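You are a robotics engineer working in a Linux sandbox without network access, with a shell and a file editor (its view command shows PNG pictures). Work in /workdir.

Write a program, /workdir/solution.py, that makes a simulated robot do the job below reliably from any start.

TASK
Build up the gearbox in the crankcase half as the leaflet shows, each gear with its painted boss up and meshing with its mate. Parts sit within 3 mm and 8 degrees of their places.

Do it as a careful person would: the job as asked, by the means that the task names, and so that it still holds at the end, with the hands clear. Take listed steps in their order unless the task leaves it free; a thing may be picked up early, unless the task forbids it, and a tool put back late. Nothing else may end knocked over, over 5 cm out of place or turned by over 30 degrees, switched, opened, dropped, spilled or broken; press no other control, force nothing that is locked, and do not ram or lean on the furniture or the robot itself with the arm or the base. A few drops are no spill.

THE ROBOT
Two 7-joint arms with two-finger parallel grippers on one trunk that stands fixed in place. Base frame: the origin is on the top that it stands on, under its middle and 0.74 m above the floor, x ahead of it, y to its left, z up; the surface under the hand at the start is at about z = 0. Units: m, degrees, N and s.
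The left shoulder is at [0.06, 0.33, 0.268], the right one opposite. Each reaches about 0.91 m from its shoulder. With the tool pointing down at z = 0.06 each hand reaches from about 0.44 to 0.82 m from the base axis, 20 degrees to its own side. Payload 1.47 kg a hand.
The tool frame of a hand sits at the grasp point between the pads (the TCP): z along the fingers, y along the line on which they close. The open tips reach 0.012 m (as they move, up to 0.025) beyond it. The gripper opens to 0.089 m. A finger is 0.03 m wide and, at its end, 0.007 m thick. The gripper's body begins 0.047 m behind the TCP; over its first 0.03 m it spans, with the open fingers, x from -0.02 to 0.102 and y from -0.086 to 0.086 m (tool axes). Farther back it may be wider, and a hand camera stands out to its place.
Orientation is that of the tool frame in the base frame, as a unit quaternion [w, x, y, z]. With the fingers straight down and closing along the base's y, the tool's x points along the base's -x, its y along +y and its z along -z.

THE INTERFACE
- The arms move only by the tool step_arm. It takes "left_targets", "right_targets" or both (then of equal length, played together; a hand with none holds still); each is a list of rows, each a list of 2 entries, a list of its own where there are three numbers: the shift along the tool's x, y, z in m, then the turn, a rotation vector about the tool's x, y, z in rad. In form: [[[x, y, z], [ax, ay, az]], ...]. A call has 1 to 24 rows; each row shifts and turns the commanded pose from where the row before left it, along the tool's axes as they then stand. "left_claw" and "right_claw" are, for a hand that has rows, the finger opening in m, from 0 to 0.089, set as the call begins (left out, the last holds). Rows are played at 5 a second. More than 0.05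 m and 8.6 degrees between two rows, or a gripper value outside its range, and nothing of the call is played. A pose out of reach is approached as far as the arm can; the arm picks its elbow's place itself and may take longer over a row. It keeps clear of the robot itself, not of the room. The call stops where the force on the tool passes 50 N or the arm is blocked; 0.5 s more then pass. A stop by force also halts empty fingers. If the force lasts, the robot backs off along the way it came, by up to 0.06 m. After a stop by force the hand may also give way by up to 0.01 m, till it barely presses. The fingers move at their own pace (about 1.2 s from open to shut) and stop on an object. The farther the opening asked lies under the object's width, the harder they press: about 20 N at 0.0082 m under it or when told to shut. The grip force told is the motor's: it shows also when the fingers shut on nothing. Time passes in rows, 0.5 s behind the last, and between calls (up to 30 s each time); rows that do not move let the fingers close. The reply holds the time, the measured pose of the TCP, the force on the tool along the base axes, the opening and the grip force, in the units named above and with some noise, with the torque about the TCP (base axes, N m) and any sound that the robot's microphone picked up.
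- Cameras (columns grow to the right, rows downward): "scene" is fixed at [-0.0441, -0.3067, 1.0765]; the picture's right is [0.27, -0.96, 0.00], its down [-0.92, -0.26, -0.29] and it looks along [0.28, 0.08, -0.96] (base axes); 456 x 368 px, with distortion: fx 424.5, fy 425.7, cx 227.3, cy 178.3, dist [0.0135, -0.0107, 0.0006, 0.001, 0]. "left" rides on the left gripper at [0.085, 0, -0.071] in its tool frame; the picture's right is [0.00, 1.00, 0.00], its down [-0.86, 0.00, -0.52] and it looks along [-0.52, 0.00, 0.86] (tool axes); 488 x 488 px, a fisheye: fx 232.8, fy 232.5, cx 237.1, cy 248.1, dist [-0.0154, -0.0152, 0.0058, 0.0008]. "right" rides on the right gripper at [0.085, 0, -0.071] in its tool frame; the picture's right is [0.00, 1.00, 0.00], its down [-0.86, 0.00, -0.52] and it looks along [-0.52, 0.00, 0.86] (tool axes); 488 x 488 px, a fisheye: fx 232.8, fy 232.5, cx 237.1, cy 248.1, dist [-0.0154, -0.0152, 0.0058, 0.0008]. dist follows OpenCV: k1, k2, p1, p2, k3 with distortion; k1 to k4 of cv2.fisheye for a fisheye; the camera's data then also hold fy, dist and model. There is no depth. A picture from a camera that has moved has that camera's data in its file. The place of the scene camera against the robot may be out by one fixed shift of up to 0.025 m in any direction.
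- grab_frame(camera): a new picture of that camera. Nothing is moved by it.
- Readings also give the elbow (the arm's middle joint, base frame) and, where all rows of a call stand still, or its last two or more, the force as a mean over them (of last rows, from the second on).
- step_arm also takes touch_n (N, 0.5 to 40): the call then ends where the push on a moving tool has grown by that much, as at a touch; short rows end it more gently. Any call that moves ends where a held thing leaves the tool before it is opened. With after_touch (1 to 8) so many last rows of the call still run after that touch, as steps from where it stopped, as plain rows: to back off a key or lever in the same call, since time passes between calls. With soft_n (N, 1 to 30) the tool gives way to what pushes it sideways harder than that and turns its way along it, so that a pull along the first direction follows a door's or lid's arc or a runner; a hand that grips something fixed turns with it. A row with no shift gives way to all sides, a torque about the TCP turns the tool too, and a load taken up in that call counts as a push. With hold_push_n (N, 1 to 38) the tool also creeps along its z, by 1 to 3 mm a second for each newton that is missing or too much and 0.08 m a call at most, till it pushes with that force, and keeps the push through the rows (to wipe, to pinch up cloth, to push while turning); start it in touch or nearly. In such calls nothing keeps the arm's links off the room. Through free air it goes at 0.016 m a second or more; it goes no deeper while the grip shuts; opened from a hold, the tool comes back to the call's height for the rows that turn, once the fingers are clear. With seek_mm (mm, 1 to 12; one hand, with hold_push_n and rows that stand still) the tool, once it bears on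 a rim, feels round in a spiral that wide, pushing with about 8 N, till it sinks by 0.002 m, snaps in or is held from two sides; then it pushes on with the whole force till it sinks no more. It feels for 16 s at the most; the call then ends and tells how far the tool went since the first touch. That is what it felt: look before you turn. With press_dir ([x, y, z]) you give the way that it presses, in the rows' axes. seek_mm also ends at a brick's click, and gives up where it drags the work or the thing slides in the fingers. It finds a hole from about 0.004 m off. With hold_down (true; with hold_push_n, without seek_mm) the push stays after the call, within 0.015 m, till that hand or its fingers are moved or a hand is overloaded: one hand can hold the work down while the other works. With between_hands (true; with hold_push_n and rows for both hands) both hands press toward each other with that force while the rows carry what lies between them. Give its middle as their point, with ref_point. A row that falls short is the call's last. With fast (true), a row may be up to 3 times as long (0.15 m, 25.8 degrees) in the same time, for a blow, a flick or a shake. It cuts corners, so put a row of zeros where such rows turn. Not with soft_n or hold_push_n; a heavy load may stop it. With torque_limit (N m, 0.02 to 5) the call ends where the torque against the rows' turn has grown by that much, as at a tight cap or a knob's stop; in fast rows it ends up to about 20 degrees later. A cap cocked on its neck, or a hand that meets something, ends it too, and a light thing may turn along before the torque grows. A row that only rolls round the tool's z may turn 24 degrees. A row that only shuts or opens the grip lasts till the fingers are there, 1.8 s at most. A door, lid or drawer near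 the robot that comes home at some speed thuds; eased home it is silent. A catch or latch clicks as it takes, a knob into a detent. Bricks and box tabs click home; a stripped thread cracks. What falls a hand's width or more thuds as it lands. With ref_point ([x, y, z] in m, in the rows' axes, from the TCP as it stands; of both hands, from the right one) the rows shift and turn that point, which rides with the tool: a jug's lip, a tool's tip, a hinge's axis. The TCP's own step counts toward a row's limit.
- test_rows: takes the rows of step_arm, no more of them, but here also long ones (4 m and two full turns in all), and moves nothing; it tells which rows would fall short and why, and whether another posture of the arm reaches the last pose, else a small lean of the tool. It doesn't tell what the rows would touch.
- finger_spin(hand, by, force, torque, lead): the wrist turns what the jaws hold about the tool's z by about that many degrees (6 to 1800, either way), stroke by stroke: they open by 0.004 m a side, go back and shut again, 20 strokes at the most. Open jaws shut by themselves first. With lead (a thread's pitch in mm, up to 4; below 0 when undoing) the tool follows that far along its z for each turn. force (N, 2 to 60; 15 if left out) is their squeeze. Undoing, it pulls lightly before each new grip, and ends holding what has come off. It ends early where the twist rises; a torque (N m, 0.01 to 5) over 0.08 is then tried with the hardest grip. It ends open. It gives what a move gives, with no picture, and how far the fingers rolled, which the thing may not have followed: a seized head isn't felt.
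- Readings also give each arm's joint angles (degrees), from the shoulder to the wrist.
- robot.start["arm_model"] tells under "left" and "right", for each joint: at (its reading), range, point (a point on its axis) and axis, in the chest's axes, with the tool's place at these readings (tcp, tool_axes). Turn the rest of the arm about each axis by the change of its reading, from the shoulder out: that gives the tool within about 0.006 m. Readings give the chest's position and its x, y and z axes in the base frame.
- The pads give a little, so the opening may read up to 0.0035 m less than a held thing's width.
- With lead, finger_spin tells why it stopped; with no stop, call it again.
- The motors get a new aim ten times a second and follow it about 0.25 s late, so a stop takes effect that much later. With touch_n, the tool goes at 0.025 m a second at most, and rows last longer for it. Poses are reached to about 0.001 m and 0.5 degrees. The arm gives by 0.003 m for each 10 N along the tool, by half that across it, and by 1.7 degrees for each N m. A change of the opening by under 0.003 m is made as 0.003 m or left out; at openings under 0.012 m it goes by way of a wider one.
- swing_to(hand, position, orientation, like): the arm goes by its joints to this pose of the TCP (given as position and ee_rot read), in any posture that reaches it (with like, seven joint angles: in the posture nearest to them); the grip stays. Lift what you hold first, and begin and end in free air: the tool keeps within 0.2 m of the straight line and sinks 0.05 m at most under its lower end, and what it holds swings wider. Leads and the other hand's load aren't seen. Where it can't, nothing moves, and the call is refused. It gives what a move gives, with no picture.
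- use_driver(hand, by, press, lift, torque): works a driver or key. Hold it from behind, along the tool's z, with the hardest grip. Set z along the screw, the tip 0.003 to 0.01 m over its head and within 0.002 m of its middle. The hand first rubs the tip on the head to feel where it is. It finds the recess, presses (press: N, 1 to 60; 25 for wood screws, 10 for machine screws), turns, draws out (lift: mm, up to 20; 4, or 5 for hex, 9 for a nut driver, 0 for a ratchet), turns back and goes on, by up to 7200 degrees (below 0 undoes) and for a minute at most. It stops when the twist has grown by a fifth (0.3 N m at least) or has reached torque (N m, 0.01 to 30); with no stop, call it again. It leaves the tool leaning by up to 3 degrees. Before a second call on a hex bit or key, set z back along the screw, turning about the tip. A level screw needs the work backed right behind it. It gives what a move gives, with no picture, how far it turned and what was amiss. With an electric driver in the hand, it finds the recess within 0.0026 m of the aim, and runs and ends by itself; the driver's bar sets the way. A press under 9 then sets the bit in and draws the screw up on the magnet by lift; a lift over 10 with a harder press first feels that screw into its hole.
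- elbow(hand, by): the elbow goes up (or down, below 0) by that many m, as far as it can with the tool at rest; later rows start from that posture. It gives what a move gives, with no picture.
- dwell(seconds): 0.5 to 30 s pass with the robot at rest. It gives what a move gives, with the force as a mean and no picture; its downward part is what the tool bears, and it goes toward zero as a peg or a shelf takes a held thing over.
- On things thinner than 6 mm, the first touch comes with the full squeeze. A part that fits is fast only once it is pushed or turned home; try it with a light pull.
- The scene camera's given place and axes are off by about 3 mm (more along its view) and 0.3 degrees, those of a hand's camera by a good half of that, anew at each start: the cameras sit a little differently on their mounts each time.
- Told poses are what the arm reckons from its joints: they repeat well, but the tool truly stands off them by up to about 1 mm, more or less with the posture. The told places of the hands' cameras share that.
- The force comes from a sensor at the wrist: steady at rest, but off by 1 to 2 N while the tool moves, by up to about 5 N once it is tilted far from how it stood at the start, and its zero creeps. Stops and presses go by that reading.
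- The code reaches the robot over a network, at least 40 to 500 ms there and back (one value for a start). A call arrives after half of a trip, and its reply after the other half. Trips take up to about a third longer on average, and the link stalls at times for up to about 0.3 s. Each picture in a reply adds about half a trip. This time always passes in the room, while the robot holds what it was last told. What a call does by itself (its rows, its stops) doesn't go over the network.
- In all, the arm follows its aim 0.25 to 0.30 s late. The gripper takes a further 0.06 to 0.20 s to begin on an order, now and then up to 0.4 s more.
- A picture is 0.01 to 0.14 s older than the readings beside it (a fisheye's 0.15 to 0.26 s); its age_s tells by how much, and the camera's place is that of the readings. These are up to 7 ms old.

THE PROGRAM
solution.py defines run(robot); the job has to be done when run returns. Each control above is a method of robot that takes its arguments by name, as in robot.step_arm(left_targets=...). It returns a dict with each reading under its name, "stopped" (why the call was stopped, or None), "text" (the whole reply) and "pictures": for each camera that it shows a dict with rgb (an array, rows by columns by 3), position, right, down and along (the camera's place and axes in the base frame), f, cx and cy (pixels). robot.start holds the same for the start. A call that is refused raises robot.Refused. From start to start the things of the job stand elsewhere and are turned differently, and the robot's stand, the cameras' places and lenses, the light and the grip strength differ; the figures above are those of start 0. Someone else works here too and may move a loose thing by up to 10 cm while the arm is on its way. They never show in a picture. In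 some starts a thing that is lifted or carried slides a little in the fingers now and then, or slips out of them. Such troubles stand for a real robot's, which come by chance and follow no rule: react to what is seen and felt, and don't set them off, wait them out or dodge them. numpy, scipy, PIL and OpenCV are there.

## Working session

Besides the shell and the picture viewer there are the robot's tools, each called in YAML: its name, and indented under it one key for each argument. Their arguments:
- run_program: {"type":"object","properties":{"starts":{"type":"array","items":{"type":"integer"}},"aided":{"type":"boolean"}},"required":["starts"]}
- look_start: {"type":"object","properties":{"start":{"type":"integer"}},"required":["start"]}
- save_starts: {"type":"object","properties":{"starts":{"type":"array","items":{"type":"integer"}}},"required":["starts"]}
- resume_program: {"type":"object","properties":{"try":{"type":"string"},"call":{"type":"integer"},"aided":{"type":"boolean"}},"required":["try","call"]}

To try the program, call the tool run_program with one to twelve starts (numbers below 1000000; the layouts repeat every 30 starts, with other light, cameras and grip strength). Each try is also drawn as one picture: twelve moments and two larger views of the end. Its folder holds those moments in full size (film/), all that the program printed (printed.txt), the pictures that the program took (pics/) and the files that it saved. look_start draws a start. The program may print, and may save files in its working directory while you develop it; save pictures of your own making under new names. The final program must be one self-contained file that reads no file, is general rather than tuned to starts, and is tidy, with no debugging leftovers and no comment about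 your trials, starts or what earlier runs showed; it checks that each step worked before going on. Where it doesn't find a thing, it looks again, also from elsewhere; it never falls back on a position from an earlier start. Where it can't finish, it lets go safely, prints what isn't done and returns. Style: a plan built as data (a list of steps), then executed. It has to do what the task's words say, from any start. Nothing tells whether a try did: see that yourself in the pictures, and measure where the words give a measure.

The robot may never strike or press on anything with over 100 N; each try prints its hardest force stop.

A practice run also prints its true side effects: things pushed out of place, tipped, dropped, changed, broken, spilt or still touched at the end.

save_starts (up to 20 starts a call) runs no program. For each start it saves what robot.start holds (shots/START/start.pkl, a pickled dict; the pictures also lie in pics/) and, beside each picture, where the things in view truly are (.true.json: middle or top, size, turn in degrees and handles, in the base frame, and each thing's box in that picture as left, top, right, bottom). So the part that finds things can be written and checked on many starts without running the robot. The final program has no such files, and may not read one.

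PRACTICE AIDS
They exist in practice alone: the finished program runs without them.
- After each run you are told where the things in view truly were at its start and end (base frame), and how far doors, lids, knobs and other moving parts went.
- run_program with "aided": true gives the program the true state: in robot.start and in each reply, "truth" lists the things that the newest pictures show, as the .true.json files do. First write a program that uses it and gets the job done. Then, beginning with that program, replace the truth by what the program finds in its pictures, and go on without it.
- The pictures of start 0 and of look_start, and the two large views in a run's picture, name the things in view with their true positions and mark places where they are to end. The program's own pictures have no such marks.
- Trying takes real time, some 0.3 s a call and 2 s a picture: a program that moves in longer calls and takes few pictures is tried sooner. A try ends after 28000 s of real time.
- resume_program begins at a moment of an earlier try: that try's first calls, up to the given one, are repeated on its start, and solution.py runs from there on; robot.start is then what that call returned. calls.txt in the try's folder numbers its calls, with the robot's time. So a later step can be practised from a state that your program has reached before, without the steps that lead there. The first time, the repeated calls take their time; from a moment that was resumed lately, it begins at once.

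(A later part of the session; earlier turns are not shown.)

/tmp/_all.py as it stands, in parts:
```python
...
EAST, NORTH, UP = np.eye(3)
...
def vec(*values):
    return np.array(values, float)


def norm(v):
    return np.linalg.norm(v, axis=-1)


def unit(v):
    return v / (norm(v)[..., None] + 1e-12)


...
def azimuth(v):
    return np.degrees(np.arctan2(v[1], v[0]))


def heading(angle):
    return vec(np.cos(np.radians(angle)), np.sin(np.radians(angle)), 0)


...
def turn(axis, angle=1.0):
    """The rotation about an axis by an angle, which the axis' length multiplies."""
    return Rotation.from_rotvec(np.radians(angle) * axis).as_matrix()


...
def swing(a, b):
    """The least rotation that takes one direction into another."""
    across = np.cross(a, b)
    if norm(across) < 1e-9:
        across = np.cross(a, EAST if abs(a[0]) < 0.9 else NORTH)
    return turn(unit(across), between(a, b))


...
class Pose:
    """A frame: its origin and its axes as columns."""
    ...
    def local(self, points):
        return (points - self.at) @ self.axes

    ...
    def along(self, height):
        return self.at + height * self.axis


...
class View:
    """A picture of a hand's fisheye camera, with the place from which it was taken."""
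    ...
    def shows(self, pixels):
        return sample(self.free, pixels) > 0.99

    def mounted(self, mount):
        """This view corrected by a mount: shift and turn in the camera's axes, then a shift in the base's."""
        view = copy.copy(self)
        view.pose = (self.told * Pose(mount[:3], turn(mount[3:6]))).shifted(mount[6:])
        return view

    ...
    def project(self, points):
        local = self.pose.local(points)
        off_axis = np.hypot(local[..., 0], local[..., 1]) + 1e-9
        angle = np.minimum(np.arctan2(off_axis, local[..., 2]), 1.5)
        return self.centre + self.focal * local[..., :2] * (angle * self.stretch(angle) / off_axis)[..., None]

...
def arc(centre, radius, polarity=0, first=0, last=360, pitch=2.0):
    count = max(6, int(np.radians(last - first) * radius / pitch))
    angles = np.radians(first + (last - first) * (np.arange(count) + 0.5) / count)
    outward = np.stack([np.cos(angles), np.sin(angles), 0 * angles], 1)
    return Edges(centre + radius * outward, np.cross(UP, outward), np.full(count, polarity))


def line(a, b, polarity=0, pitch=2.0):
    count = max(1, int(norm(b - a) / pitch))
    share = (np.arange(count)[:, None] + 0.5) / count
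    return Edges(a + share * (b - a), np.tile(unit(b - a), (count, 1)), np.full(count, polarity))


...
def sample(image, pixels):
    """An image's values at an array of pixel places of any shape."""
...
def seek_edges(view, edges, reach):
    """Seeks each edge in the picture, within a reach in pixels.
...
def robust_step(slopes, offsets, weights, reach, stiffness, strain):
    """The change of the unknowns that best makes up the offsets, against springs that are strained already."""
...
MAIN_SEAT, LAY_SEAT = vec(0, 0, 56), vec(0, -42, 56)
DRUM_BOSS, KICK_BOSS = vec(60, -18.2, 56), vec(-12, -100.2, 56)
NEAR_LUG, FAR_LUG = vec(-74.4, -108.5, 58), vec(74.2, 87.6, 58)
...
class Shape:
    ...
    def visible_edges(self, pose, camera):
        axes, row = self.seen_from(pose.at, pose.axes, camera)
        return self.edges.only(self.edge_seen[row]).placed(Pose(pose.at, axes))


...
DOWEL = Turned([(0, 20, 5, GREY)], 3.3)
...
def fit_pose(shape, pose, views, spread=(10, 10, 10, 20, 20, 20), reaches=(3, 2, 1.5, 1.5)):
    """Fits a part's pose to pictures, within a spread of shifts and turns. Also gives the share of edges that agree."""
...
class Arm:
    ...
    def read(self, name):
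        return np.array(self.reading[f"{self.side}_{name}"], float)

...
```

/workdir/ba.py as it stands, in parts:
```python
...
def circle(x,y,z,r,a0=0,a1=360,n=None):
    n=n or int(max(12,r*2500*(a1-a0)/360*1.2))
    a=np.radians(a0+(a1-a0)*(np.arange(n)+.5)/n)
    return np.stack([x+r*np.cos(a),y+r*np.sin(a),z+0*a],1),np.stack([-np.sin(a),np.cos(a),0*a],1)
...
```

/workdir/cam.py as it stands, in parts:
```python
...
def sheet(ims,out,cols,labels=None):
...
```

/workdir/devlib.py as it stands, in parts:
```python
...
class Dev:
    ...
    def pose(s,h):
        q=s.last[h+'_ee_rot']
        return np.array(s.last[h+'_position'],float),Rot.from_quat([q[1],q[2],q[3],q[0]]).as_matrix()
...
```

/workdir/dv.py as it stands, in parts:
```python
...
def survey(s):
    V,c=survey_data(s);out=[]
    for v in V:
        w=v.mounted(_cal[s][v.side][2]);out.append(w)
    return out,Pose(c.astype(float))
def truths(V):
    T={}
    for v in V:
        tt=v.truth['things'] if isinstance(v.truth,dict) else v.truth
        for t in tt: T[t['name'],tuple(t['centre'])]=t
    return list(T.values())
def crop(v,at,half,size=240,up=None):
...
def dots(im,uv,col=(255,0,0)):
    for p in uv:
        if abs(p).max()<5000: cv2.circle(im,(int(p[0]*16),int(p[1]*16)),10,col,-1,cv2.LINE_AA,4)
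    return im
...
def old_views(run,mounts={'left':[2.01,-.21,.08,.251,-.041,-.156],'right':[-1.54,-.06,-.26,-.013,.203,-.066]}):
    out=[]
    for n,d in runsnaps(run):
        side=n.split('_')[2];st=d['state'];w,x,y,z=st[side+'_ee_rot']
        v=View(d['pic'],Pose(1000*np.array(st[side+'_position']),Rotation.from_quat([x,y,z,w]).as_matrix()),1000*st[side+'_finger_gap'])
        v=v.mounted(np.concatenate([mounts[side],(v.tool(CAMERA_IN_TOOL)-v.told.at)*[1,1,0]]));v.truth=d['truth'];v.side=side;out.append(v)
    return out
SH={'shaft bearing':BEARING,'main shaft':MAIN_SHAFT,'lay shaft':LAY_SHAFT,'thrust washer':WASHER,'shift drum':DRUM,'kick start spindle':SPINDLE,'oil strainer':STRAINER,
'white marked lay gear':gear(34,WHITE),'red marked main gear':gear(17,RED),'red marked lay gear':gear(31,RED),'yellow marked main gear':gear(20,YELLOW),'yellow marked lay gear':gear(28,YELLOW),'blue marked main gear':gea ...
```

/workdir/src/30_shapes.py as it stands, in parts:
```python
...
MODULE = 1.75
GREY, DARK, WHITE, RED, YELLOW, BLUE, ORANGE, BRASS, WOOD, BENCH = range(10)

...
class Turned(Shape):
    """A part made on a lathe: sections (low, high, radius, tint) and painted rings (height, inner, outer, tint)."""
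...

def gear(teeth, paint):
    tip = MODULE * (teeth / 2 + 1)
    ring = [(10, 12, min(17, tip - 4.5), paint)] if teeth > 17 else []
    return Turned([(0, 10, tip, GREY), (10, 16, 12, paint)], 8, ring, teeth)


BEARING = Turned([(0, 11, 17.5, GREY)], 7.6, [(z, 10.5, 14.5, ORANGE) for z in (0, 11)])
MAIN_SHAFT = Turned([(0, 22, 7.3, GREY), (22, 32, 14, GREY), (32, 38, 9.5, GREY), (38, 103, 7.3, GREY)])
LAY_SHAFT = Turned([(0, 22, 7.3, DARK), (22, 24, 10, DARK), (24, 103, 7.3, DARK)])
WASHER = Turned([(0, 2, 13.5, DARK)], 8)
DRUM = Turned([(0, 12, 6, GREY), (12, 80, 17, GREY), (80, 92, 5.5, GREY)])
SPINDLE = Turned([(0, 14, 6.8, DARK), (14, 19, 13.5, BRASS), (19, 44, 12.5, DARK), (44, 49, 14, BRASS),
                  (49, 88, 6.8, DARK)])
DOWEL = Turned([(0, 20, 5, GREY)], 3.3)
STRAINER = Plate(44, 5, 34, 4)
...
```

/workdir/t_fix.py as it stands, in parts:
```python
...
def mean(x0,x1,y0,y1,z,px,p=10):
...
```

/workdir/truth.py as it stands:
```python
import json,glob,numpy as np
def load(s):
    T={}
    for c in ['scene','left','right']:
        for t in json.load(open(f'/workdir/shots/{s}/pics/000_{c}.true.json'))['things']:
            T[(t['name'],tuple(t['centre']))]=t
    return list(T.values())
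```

```bash
cd /workdir; cut -c1-260 runs/015_start24/printed.txt | head -52
```

```text
['stopped', 'text', 'time_s', 'left_position', 'left_ee_rot', 'left_contact_force', 'left_mean force', 'left_moment', 'left_finger_gap', 'left_finger_force', 'left_joint angles', 'left_elbow', 'right_position', 'right_ee_rot', 'right_contact_force', 'right_mea
dict_keys(['stopped', 'text', 'left hand would fall short', 'truth', 'pictures'])
left hand would fall short: row 2 (row 2: joint 4 at its end (1 is at the shoulder); short by 0.017 m and 0.0 degrees; another posture of the arm reaches the last pose)
== dowel
  spin 90 0.0 fit [ 0.48 -0.2  -0.01] 0.6
  at grasp [ 0.62  0.4  -0.35]: t296.1 tcp[241.2 -25.3  49.8] F[0.  0.  0.4] gap 19.1 gf 0.1 stop=None []
  closed: t298.5 tcp[241.2 -25.3  49.8] F[ 0.  -0.1  0.5] gap 10.1 gf 27.7 stop=None []
  lifted: t302.6 tcp[239.6 -25.9 228.4] F[0.1 0.  0.2] gap 10.1 gf 27.4 stop=None []
  in hand [-1.01  0.11 38.29] [-0.4  -0.73 37.8 ] [ 0.75 -1.15 -0.01] 0.3 None
  case [0.08 0.14 0.  ] 0.19 spin 330 4.59
  over [-0.25 -0.17  0.6 ]: t310.9 tcp[443.9 234.   99.4] F[0.  0.1 0.2] gap 10.1 gf 27.5 stop=None []
  down [0.25 0.43 4.1 ]: t312.4 tcp[444.4 234.6  87.9] F[-0.3 -0.4  1. ] gap 10.1 gf 27.7 stop=stopped in row 4 (right hand): the force on the tool changed by as much as was asked; the commanded pose now lies on the row's line, as far along as the tool got ["s
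  push [0.65 1.03 3.3 ]: t314.2 tcp[444.8 235.2  87.1] F[-4.6 -4.9 14.6] gap 10.1 gf 27.7 stop=None []
  seek [-1.15 -1.47  0.4 ]: t329.5 tcp[443.  232.7  84.2] F[-0.2  0.   0.8] gap 9.7 gf 27.7 stop=stopped in row 6 (right hand): it sank and bears again, or is held from two sides; the commanded pose is now the measured one ['the right tool went since the first
   None
  out: t333.1 tcp[443.  233.5 190.4] F[0.2 0.1 0.4] gap 18.7 gf 0.0 stop=None []
   None aim [443.73 233.8   46.  ]
== dowel
  spin 30 0.41 fit [ 0.4  -0.82 -0.01] 0.6
  at grasp [ 0.9  -0.28 -0.85]: t345.3 tcp[ 244.6 -205.9   49.3] F[0.  0.1 0.4] gap 18.7 gf 0.0 stop=None []
  closed: t347.8 tcp[ 244.6 -205.9   49.3] F[0.  0.1 0.4] gap 10.1 gf 27.6 stop=None []
  lifted: t351.8 tcp[ 243.5 -205.3  228.5] F[0.  0.  0.1] gap 10.1 gf 28.0 stop=None []
  in hand [-1.55  0.16 37.07] [-0.71 -0.71 37.31] [ 1.41 -0.7  -0.  ] 0.1 None
  case [0.04 0.74 0.  ] 0.43 spin 50 5.56
  over [ 0.17  0.31 -0.51]: t361.1 tcp[294.8  39.2  97.8] F[-0.2  0.   0.2] gap 10.1 gf 28.2 stop=None []
  down [-0.13 -0.19  7.09]: t362.4 tcp[294.5  38.7  90.4] F[0.2 0.7 0.2] gap 10.1 gf 27.8 stop=stopped in row 4 (right hand): the force on the tool changed by as much as was asked; the commanded pose now lies on the row's line, as far along as the tool got ["s
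  push [-0.43  0.51  0.99]: t364.2 tcp[294.2  39.4  84.3] F[-3.6 -6.1 15. ] gap 10.1 gf 27.9 stop=None []
   None
  out: t368.1 tcp[294.7  39.1 184.1] F[0.  0.1 0.2] gap 18.7 gf 0.0 stop=None []
   None aim [295.13  37.7   46.  ]
== oil strainer
  spin 180 0.01 fit [ 0.28 -0.21  0.  ] 0.65
  at grasp [ 0.12  0.01 -0.02]: t378.8 tcp[243.4 -80.2  62.9] F[-0.1  0.   0.3] gap 13.7 gf 0.1 stop=None []
  closed: t381.2 tcp[243.5 -80.2  62.9] F[ 0.3 -0.1  0.3] gap 4.7 gf 26.6 stop=None []
  lifted: t385.3 tcp[243.  -81.2 240.6] F[0. 0. 0.] gap 4.7 gf 25.9 stop=None []
  in hand [-0.67  0.39 51.01] [-0.01 -0.08 50.9 ] [-0.4  -0.02 -0.08] 0.4 {'centre': [0.243, -0.081, 0.207], 'yaw': -91.0, 'tilt': 0, 'foot_top_z': [0.19, 0.224]}
  case [0.36 0.45 0.  ] 0.44 spin 0 inf
  over [0.31 0.44 0.9 ]: t393.1 tcp[314.2 140.1 104.8] F[-0.3 -0.8  5.9] gap 4.7 gf 26.8 stop=None []
  down [ 0.01  0.24 26.  ]: t394.1 tcp[313.9 139.9 104.9] F[-0.6 -0.2  1.9] gap 4.7 gf 26.2 stop=stopped in row 2 (right hand): the force on the tool changed by as much as was asked; the commanded pose now lies on the row's line, as far along as the tool got [
  push [ 1.21  2.74 25.  ]: t395.9 tcp[315.1 142.4 103.9] F[-1.4 -1.8 14.2] gap 4.7 gf 26.5 stop=None []
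  seek [ 0.01  3.24 25.8 ]: t412.7 tcp[313.9 142.9 104.7] F[-0.2 -1.9  7.6] gap 4.7 gf 26.5 stop=None ['the right tool went since the first touch: [-0.0013, 0.0006, 0.001]']
   {'centre': [0.314, 0.143, 0.071], 'yaw': -87.0, 'tilt': 1, 'foot_top_z': [0.054, 0.088]}
  out: t416.5 tcp[313.7 142.3 185.7] F[0.  0.1 0. ] gap 14.0 gf 0.0 stop=None []
   {'centre': [0.299, 0.141, 0.058], 'yaw': -86.0, 'tilt': 66, 'foot_top_z': [0.048, 0.069]} aim [313.53 139.2   28.  ]
== kick start spindle
  spin 100 0.0 fit [-0.71 -0.51  0.01] 0.46
  at grasp [ 0.11 -0.49  0.74]: t431.5 tcp[320.4 395.  100. ] F[-0.1 -0.1 -0.8] gap 21.8 gf 0.1 stop=None []
  closed: t433.8 tcp[320.4 395.1  99.9] F[-0.3  0.4 -0.6] gap 13.7 gf 24.3 stop=None []
  lifted: t437.6 tcp[320.  395.4 276.4] F[-0.1  0.1 -2.4] gap 13.7 gf 24.5 stop=None []
  in hand [ 0.32  0.04 88.49] [ 0.7  -0.3  87.89] [0.29 1.17 0.01] 0.31 {'centre': [0.321, 0.396, 0.233], 'yaw': -83.0, 'tilt': 1, 'foot_top_z': [0.189, 0.277]}
  case [ 0.4  -0.02  0.  ] 0.32 spin 230 0.0
  over [-0.85  0.17 -0.79]: t445.7 tcp[355.8  47.2 146.1] F[-0.3 -0.2 -2.4] gap 13.7 gf 24.5 stop=None []
```

```bash
cd /workdir && cut -c1-200 runs/015_start24/printed.txt | sed -n 53,60p; grep -n "seek" runs/015_start24/printed.txt | cut -c150-400; cat >> dv.py <<'E'
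def runlog(run):
    out=[]
    for e in pickle.load(open(f'/workdir/runs/{run}/log.pkl','rb')):
        v=View(e['pic'],Pose(*e['tool']),e['gap']).mounted(e['mount']);v.tag=e['tag'];v.side=e['side'];v.truth=e.get('truth');out.append(v)
    return out
E
python - <<'E'
from dv import *
V=runlog('015_start24');case=Pose(vec(369.2,146.5,0));ims=[];lab=[]
for seat in(FAR_LUG,NEAR_LUG):
    c=case(seat);W=sorted([v for v in V[12:] if v.shows(v.project(c[None]))[0]],key=lambda v:norm(v.pose.at-c))[:6]
    for z in (-12,-9,-6): 
        q,g=fit_pose(DOWEL,Pose(c+z*UP),W,(1,1,5,.01,.01,.01));print(q.at-case.at,g)
    for v in W:
        im,to=crop(v,c,25,240);ims.append(dots(im,to(DOWEL.visible_edges(Pose(c-10*UP),v.pose.at).points[::2]),(0,255,0)));lab.append(v.tag)
sheet(ims,'a',6,lab)
W=runlog('014_start24')+V
sheet([v.rgb[130:400,100:380].astype(np.uint8) for v in W if v.tag=='held'],'b',7)
E
```

```text
  down [-0.05 -0.13 -1.79]: t447.1 tcp[356.6  46.9 128.1] F[-0.5  0.5 -2.7] gap 13.7 gf 24.6 stop=None []
  push [ 1.05 -1.03 -3.89]: t448.9 tcp[357.7  46.  126. ] F[-1.4  2.4  8.5] gap 13.7 gf 24.9 stop=None []
   {'centre': [0.358, 0.046, 0.083], 'yaw': -140.0, 'tilt': 2, 'foot_top_z': [0.038, 0.127]}
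  out: t452.7 tcp[356.8  46.4 185. ] F[ 0.4  0.2 -1. ] gap 23.0 gf 0.1 stop=None []
   {'centre': [0.357, 0.047, 0.082], 'yaw': -141.0, 'tilt': 0, 'foot_top_z': [0.038, 0.126]} aim [356.85  46.6   42.  ]
== shift drum
  spin 260 0.0 fit [ 0.3  -0.57  0.03] 0.42
  at grasp [ 0.4   0.47 -0.15]: t464.1 tcp[505.7 388.9  82.6] F[ 0.1 -0.3 -0.8] gap 43.3 gf 0.1 stop=None []
again, or is held from two sides; the commanded pose is now the measured one ['the right tool went since the first touch: [-0.0018, -0.0026, -0.0028]', 'stopped in row 6 (right hand): it sank and bears again, or is held from two sides; the commanded p
 [-0.0013, 0.0006, 0.001]']
[73.5  88.45 46.95] 0.21946372136949405
[74.55 88.21 50.2 ] 0.3465936397698036
[73.38 87.99 51.44] 0.36858862196566866
[ -74.66 -108.42   47.51] 0.3722224093412018
[ -74.07 -108.26   49.48] 0.42481963971725445
[ -74.39 -108.3    50.63] 0.44271391317623177
```

View /workdir/v/a.png

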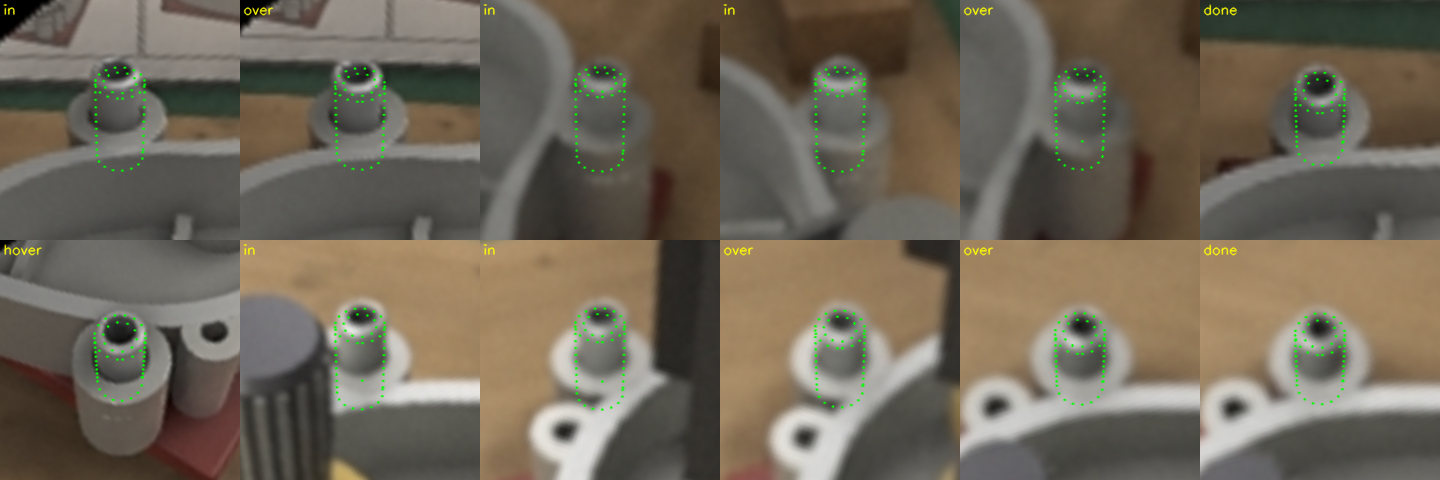

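View /workdir/v/b.png

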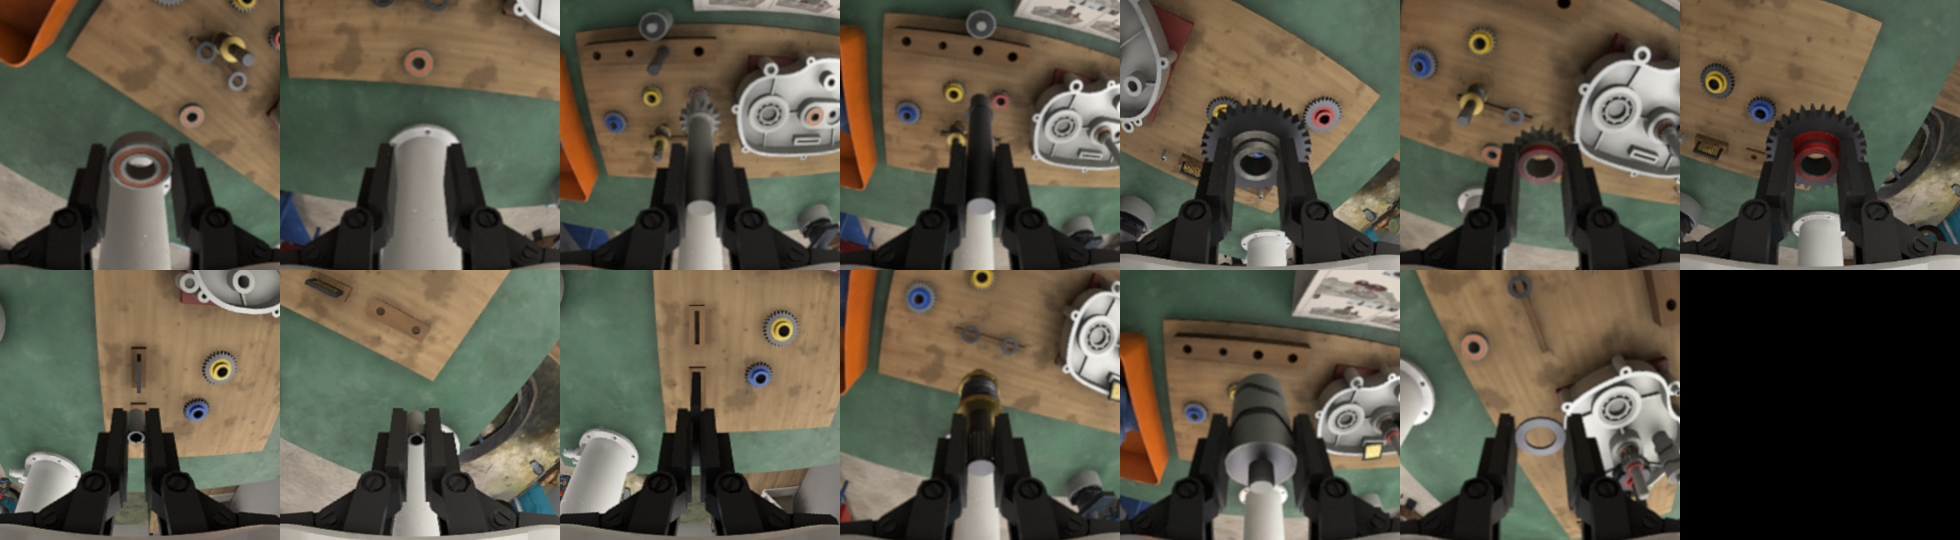

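```bash
cd /workdir
cat >> dv.py <<'E'
def true_pose(t):
    c=1000*np.array(t['centre'])
    return Pose(vec(c[0],c[1],1000*t['foot_top_z'][0]),turn(UP,t['yaw']))
def sideview(v,pose,h,half=20,px=.25):
    a=pose.axis;s=unit(np.cross(a,v.pose.at-pose.along(h/2)))
    Z,S=np.meshgrid(np.arange(-8,h+8,px),np.arange(-half,half,px));P=pose.at+Z[...,None]*a+S[...,None]*s
    uv=v.project(P).astype(np.float32);im=np.clip(cv2.remap(v.rgb,uv[...,0],uv[...,1],cv2.INTER_CUBIC)*1.4,0,255).astype(np.uint8)
    for z in range(0,int(h)+6,5):
        c=int((z+8)/px);cv2.line(im,(c,0),(c,6),(0,255,0))
        if z%10==0:cv2.putText(im,str(z),(c-6,18),0,.35,(0,255,0))
    for r in range(-15,16,5):cv2.line(im,(0,int((r+half)/px)),(6,int((r+half)/px)),(0,255,0))
    return im
E
python - <<'E'
from dv import *
ims=[];lab=[]
def lying(s,name,h):
    V,c=survey(s);t=[t for t in truths(V) if t['name']==name][0];m=1000*np.array(t['centre']);sh=SH[name];print(s,t)
    R=[]
    for az in range(0,360,15):
        for el in(-6,0,6):
            a=heading(az)*np.cos(np.radians(el))+UP*np.sin(np.radians(el));R.append(fit_pose(sh,Pose(m-a*h/2,swing(UP,a)),V[4:8],(.5,.5,.5,10,10,10),(3,2)))
    p,g=max(R,key=lambda r:r[1]);print(p.axis,g)
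    W=sorted([v for v in V if v.shows(v.project(m[None]))[0]],key=lambda v:abs(unit(v.pose.at-m)@p.axis)+norm(v.pose.at-m)/400)
    for v in W[:2]:ims.append(sideview(v,p,h));lab.append(s)
lying(4,'shift drum',92);lying(7,'kick start spindle',88);lying(29,'kick start spindle',88)
V=old_views('009_start3')
for name,h in(('main shaft',103),('kick start spindle',88),('shift drum',92)):
    t=[t for t in truths(V) if t['name']==name][0];p=true_pose(t);m=p.along(h/2)
    W=sorted([v for v in V if v.shows(v.project(m[None]))[0]],key=lambda v:abs(unit(v.pose.at-m)@p.axis)+norm(v.pose.at-m)/400)
    for v in W[:2]:ims.append(sideview(v,p,h));lab.append('')
sheet(ims,'a',4)
E
```

```text
4 {'name': 'shift drum', 'centre': [0.321, 0.177, 0.029], 'size': [0.034, 0.034, 0.092], 'yaw': 82.0, 'tilt': 90, 'foot_top_z': [0.006, 0.052]}
[-0.99  0.03 -0.14] 0.23261832376740726
7 {'name': 'kick start spindle', 'centre': [0.311, 0.22, 0.026], 'size': [0.028, 0.028, 0.088], 'yaw': -89.0, 'tilt': 89, 'foot_top_z': [0.006, 0.046]}
[ 1.   -0.01 -0.02] 0.372400660804438
29 {'name': 'kick start spindle', 'centre': [0.387, 0.303, 0.026], 'size': [0.028, 0.028, 0.088], 'yaw': 93.0, 'tilt': 89, 'foot_top_z': [0.006, 0.046]}
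[-0.99  0.02 -0.12] 0.3186023937938942
```

View /workdir/v/a.png

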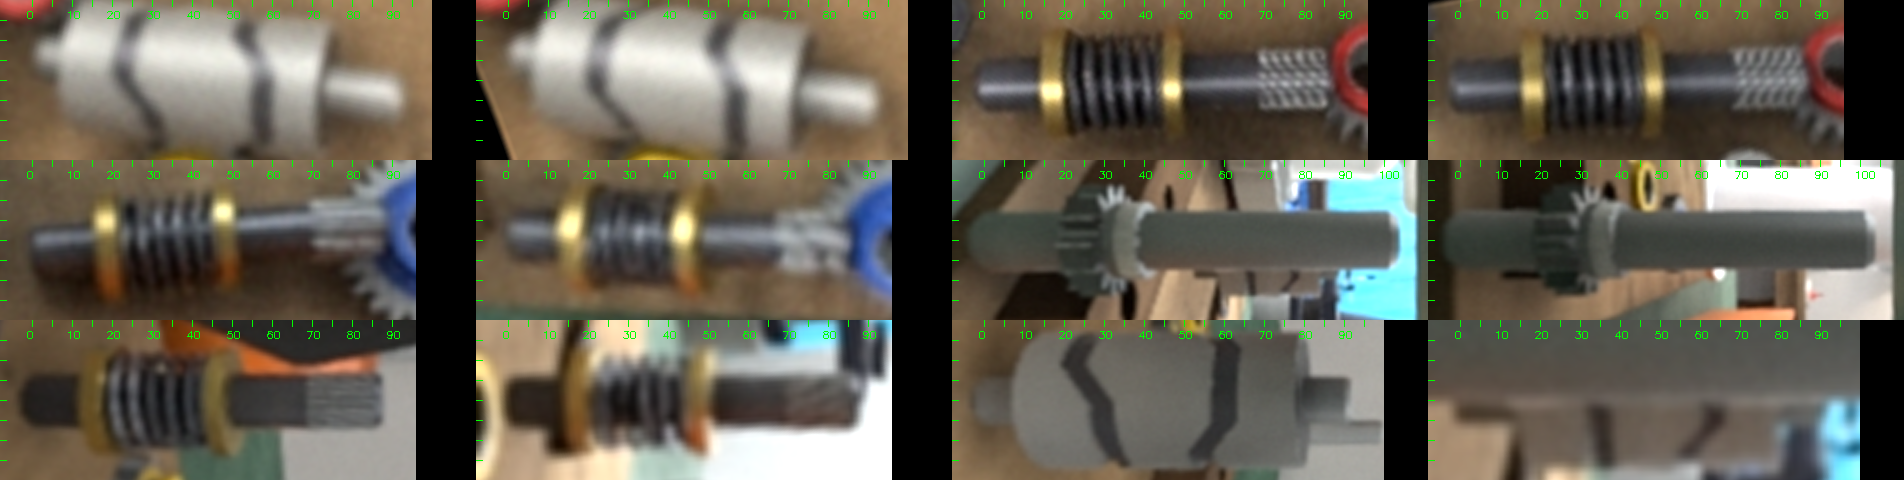

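```bash
cd /workdir && python - <<'E'
s=open('/workdir/src/30_shapes.py').read()
s=s.replace("DRUM = Turned([(0, 12, 6, GREY), (12, 80, 17, GREY), (80, 92, 5.5, GREY)])","DRUM = Turned([(0, 18, 6, GREY), (18, 80, 17, GREY), (80, 92, 5.5, GREY)])")
s=s.replace("""[(0, 14, 6.8, DARK), (14, 19, 13.5, BRASS), (19, 44, 12.5, DARK), (44, 49, 14, BRASS),
                  (49, 88, 6.8, DARK)]""","""[(0, 17, 6.8, DARK), (17, 22, 13.5, BRASS), (22, 46, 12.5, DARK), (46, 50, 14, BRASS),
                  (50, 88, 6.8, DARK)]""")
open('/workdir/src/30_shapes.py','w').write(s)
E
cat > t_dim.py <<'E'
from dv import *
sets=[survey(s)[0] for s in range(0,30,2)]+[old_views('009_start3')+old_views('006_start3')]*3
acc={}
for V in sets:
  for t in truths(V):
    if t['tilt']>1 or 'strainer' in t['name']:continue
    sh=SH[t['name']];p=true_pose(t);c=p.along(sh.height/2)
    W=[v for v in V if v.shows(v.project(c[None]))[0] and norm(v.pose.at-c)<330]
    if len(W)<2:continue
    p,g=fit_pose(sh,p,W,(2,2,.01,.01,.01,.01))
    for v in W:
        e=sh.visible_edges(p,v.pose.at);o,sl,w=seek_edges(v,e,2);l=p.local(e.points);r=np.hypot(l[:,0],l[:,1]);rad=unit((e.points-p.at)*[1,1,0])
        for i in range(len(o)):
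            side=abs(e.tangents[i,2])>.5
            key=(t['name'],'side',round(r[i],1)) if side else (t['name'],round(l[i,2],1),round(r[i],1))
            acc.setdefault(key,[]).append((sl[i,2]*(not side),sl[i]@rad[i],o[i],w[i]))
last=None
for k in sorted(acc,key=str):
    a=np.array(acc[k]);x=robust_step(a[:,:2],a[:,2],a[:,3],2,np.eye(2)*.1,np.zeros(2));res=a[:,2]-a[:,:2]@x
    if k[0]!=last:print('\n'+k[0],end=': ');last=k[0]
    print(f'[z{k[1]}{x[0]:+.1f} r{k[2]}{x[1]:+.1f} q{np.mean(a[:,3]*(abs(res)<.6)):.2f}]',end=' ')
E
python t_dim.py
```

```text
blue marked lay gear: [zside+0.0 r12.0+0.0 q0.44] [z0.0-2.5 r8.0+1.3 q0.14] [z10.0-1.8 r12.0-0.3 q0.47] [z10.0-1.4 r16.5+0.3 q0.65] [z16.0+0.5 r12.0+0.2 q0.67] [z16.0-0.0 r8.0-0.3 q0.87] 
blue marked main gear: [zside+0.0 r12.0+0.1 q0.47] [z-0.0-0.5 r8.0+0.2 q0.59] [z10.0+1.0 r12.0-0.7 q0.35] [z10.0-1.7 r17.0-0.6 q0.82] [z16.0+0.6 r12.0+0.3 q0.54] [z16.0-0.7 r8.0-0.9 q0.85] 
kick start spindle: [zside+0.0 r12.5-0.2 q0.41] [zside+0.0 r13.5+0.0 q0.38] [zside+0.0 r14.0-0.1 q0.57] [zside+0.0 r6.8-0.0 q0.51] [z-0.0+0.6 r6.8-0.3 q0.45] [z17.0+0.3 r13.5-0.2 q0.35] [z22.0+0.5 r12.5+0.5 q0.34] [z22.0+0.6 r13.5-0.0 q0.38] [z46.0-0.3 r12.5+2.3 q0.39] [z46.0+0.6 r14.0-0.4 q0.45] [z50.0+0.0 r14.0+0.1 q0.49] [z50.0+0.7 r6.8-0.3 q0.55] [z88.0-0.4 r6.8-0.2 q0.31] 
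lay shaft: [zside+0.0 r7.3-0.2 q0.51] [z0.0+1.8 r7.3-0.3 q0.05] [z103.0+0.0 r7.3-1.0 q0.33] [z22.0+0.9 r10.0-0.5 q0.64] [z22.0+0.4 r7.3+0.4 q1.00] [z24.0-0.5 r10.0-0.3 q0.59] [z24.0-2.0 r7.3-0.6 q0.29] 
main shaft: [zside+0.0 r14.0-0.4 q0.31] [zside+0.0 r7.3+0.1 q0.45] [zside+0.0 r9.5+0.5 q0.48] [z-0.0-0.2 r7.3-0.4 q0.20] [z103.0-0.8 r7.3-0.5 q0.39] [z22.0-0.4 r14.0-0.9 q0.14] [z32.0+0.5 r14.0-0.6 q0.27] [z32.0+0.7 r9.5-0.2 q0.25] [z38.0+1.3 r7.3+0.0 q0.48] [z38.0-0.3 r9.5+0.7 q0.43] 
red marked lay gear: [zside+0.0 r12.0+0.1 q0.51] [z-0.0+0.3 r8.0+0.2 q0.29] [z10.0-1.7 r12.0-0.2 q0.49] [z10.0-1.6 r17.0-0.5 q0.81] [z16.0+0.4 r12.0+0.1 q0.54] [z16.0-0.2 r8.0-0.2 q0.80] 
red marked main gear: [zside+0.0 r12.0+0.2 q0.74] [z0.0+0.4 r8.0-0.1 q0.59] [z10.0+1.6 r12.0+0.0 q0.68] [z16.0-0.1 r12.0+0.3 q0.74] [z16.0-0.6 r8.0-0.8 q0.81] 
shaft bearing: [zside+0.0 r17.5-0.5 q0.69] [z-0.0+0.4 r17.5-0.4 q0.34] [z0.0-0.6 r7.6+0.9 q0.34] [z11.0+0.1 r10.5-0.0 q0.40] [z11.0+0.0 r14.5+0.0 q0.56] [z11.0-0.7 r17.5-0.4 q0.74] [z11.0-0.4 r7.6-0.0 q0.87] 
shift drum: [zside+0.0 r17.0+0.1 q0.50] [zside+0.0 r5.5+0.2 q0.55] [zside+0.0 r6.0+0.1 q0.06] [z-0.0+0.6 r6.0+0.5 q0.16] [z18.0+0.0 r17.0-0.1 q0.53] [z80.0-0.1 r17.0+0.3 q0.50] [z80.0+0.3 r5.5+0.2 q0.59] [z92.0-0.4 r5.5-0.1 q0.52] 
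thrust washer: [z0.0+0.5 r13.5-0.1 q0.59] [z0.0+0.9 r8.0-0.1 q0.42] [z2.0-0.5 r13.5-0.1 q0.63] [z2.0-0.1 r8.0-0.1 q0.46] 
white marked lay gear: [zside+0.0 r12.0-0.1 q0.46] [z0.0-1.6 r8.0+1.2 q0.15] [z10.0-1.7 r12.0-0.3 q0.56] [z10.0-1.4 r17.0-0.4 q0.70] [z16.0+0.4 r12.0+0.3 q0.61] [z16.0+0.0 r8.0-0.1 q0.73] 
yellow marked lay gear: [zside+0.0 r12.0-0.2 q0.47] [z-0.0-0.8 r8.0+0.4 q0.19] [z10.0-1.4 r12.0-0.2 q0.51] [z10.0-1.5 r17.0-0.4 q0.74] [z16.0+0.3 r12.0+0.2 q0.62] [z16.0+0.0 r8.0-0.2 q0.77] 
yellow marked main gear: [zside+0.0 r12.0+0.4 q0.60] [z-0.0-1.8 r8.0+0.9 q0.55] [z10.0+1.3 r12.0-0.6 q0.38] [z10.0-0.2 r14.7+0.2 q0.44] [z16.0+0.0 r12.0+0.3 q0.78] [z16.0-0.4 r8.0-0.5 q0.82] 
```

```bash
cd /workdir && python - <<'E'
s=open('/workdir/src/30_shapes.py').read()
a=s.index("def gear(teeth, paint):");b=s.index("DOWEL = ")
s=s[:a]+'''def gear(teeth, paint):
    tip = MODULE * (teeth / 2 + 1)
    ring = [(8.5, 12, min(16.6, tip - 4.5), paint)] if teeth > 17 else []
    return Turned([(0, 8.5, tip, GREY), (8.5, 12, 12, GREY), (12, 16.2, 12.2, paint)], 7.7, ring, teeth)


BEARING = Turned([(0, 11, 17.2, GREY)], 7.6, [(z, 10.5, 14.5, ORANGE) for z in (0, 11)])
MAIN_SHAFT = Turned([(0, 22, 7.3, GREY), (22, 32.5, 13.6, GREY), (32.5, 39, 10, GREY), (39, 102.5, 7.3, GREY)])
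LAY_SHAFT = Turned([(0, 22, 7.2, GREY), (22, 24, 9.7, GREY), (24, 102.5, 7.2, GREY)])
WASHER = Turned([(0, 2, 13.4, GREY)], 7.9)
DRUM = Turned([(0, 18, 6, GREY), (18, 80, 17.1, GREY), (80, 92, 5.6, GREY)])
SPINDLE = Turned([(0, 17.5, 6.8, GREY), (17.5, 22.5, 13.5, BRASS), (22.5, 46, 12.4, GREY), (46, 50.3, 14, BRASS),
                  (50.3, 88, 6.8, GREY)])
'''+s[b:]
s=s.replace("GREY, DARK, WHITE, RED, YELLOW, BLUE, ORANGE, BRASS, WOOD, BENCH = range(10)","GREY, WHITE, RED, YELLOW, BLUE, ORANGE, BRASS, BACKGROUND = range(8)")
open('/workdir/src/30_shapes.py','w').write(s)
E
cat > t_col.py <<'E'
from dv import *
D={}
def put(k,v,P,wb,n=6):
    uv=v.project(P);ok=v.shows(uv)&(norm(P-v.pose.at)<380)
    c=sample(v.smooth,uv[ok])/wb
    if len(c):D.setdefault(k,[]).append(c[np.random.permutation(len(c))[:n]])
for s in range(30):
    V,case=survey(s);wb={}
    F=case(np.concatenate([arc(MAIN_SEAT,21.5,0,0,180).points,arc(LAY_SEAT,21.5,0,180,360).points,arc(DRUM_BOSS,10).points,arc(KICK_BOSS,10.5).points]))
    for side in('left','right'):
        c=np.median(np.concatenate([sample(v.smooth,v.project(F)) for v in V if v.side==side and v.tag<3]),0);wb[side]=c/c.mean()
        if s<6:print(s,side,c)
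    for v in V:
        w=wb[v.side]
        for t in truths(V):
            if t['tilt']>1:continue
            p=true_pose(t);n=t['name'];f=unit((v.pose.at-p.at)*[1,1,0])
            if 'gear' in n:
                put(n.split()[0],v,p(arc(16*UP,10).points),w)
                if 'white' in n or 'red marked lay' in n:put('disc',v,p(arc(8.5*UP,21).points),w)
            if 'bearing' in n:put('orange',v,p(arc(11*UP,12.5).points),w)
            if 'washer' in n:put('washer',v,p(arc(2*UP,10.7).points),w)
            if 'shaft' in n and 'bear' not in n:put(n,v,p.at+7*f+np.arange(45,95,5)[:,None]*UP,w)
            if 'drum' in n:put('drum',v,p.at+17*f+np.arange(25,75,5)[:,None]*UP,w)
            if 'spindle' in n:put('brass',v,p(arc(50*UP,11,0,azimuth(f)-80,azimuth(f)+80).points),w)
        put('wood',v,case(np.random.uniform((-178,-400,12),(-140,380,12),(30,3))),w,12)
        put('rack',v,case(np.random.uniform((76,165,35),(84,360,35),(30,3))),w,4)
        put('bench',v,case(np.random.uniform((-230,-200,0),(-195,200,0),(30,3))),w,8)
        put('bench',v,case(np.random.uniform((160,-400,0),(250,-260,0),(30,3))),w,8)
        put('bench',v,case(np.random.uniform((180,260,0),(250,400,0),(30,3))),w,8)
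ims=[]
for k,c in D.items():
    c=np.concatenate(c)+4;u=np.log(c[:,0]/c[:,1]);v=np.log(c[:,2]/c[:,1]);im=np.full((330,330,3),255,np.uint8)
    for g in np.arange(-1.5,1.6,.5):
        q=int(165+g*110);cv2.line(im,(q,0),(q,330),(200,)*3 if g else (120,)*3);cv2.line(im,(0,q),(330,q),(200,)*3 if g else (120,)*3)
    for a,b,cc in list(zip(u,v,c))[:2500]:cv2.circle(im,(int(165+a*110),int(165-b*110)),0,tuple(map(float,cc*.8)),-1)
    cv2.putText(im,k,(5,15),0,.5,(0,0,0));ims.append(im)
    print(k,np.percentile(u,[5,50,95]),np.percentile(v,[5,50,95]),np.percentile(c.mean(1),[5,50,95]))
sheet(ims,'a',5)
E
python t_col.py
```

```text
0 left [151.06 152.65 150.28]
0 right [166.89 180.16 181.47]
1 left [183.5  182.2  175.84]
1 right [155.4  162.93 161.34]
2 left [194.75 199.63 198.77]
2 right [187.37 179.47 174.29]
3 left [178.58 182.89 182.32]
3 right [199.17 200.77 198.5 ]
4 left [180.25 179.61 173.96]
4 right [194.07 192.86 186.96]
5 left [189.14 198.91 202.23]
5 right [193.11 200.17 196.92]
main shaft [0.   0.04 0.14] [-0.16 -0.06 -0.03] [ 51.37  85.05 106.27]
white [-0.01  0.01  0.03] [-0.03 -0.    0.02] [167.58 215.54 250.78]
disc [-0.01  0.01  0.06] [0.03 0.05 0.08] [ 62.76 135.93 179.82]
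red [0.39 0.71 0.92] [-0.14 -0.04  0.02] [ 68.33  95.21 150.85]
yellow [0.06 0.13 0.17] [-1.03 -0.63 -0.4 ] [107.06 151.66 199.8 ]
washer [0.01 0.05 0.14] [-0.14  0.01  0.05] [ 49.35  65.83 129.66]
wood [0.16 0.19 0.22] [-0.3  -0.27 -0.23] [ 86.89 121.73 151.47]
rack [0.18 0.25 0.27] [-0.33 -0.28 -0.2 ] [51.06 72.67 89.47]
bench [-0.31 -0.23 -0.15] [-0.19 -0.14 -0.11] [ 60.67  94.98 122.88]
lay shaft [0.05 0.11 0.22] [-0.22 -0.06  0.01] [26.17 41.07 55.12]
blue [-0.43 -0.24 -0.07] [0.3  0.46 0.59] [ 74.84 111.23 159.15]
orange [0.22 0.34 0.48] [-0.37 -0.2  -0.11] [101.53 137.44 173.16]
drum [-0.06  0.05  0.18] [-0.19 -0.06 -0.02] [ 40.75  74.65 103.42]
brass [0.02 0.16 0.19] [-0.58 -0.48 -0.03] [ 45.55  68.37 171.4 ]
```

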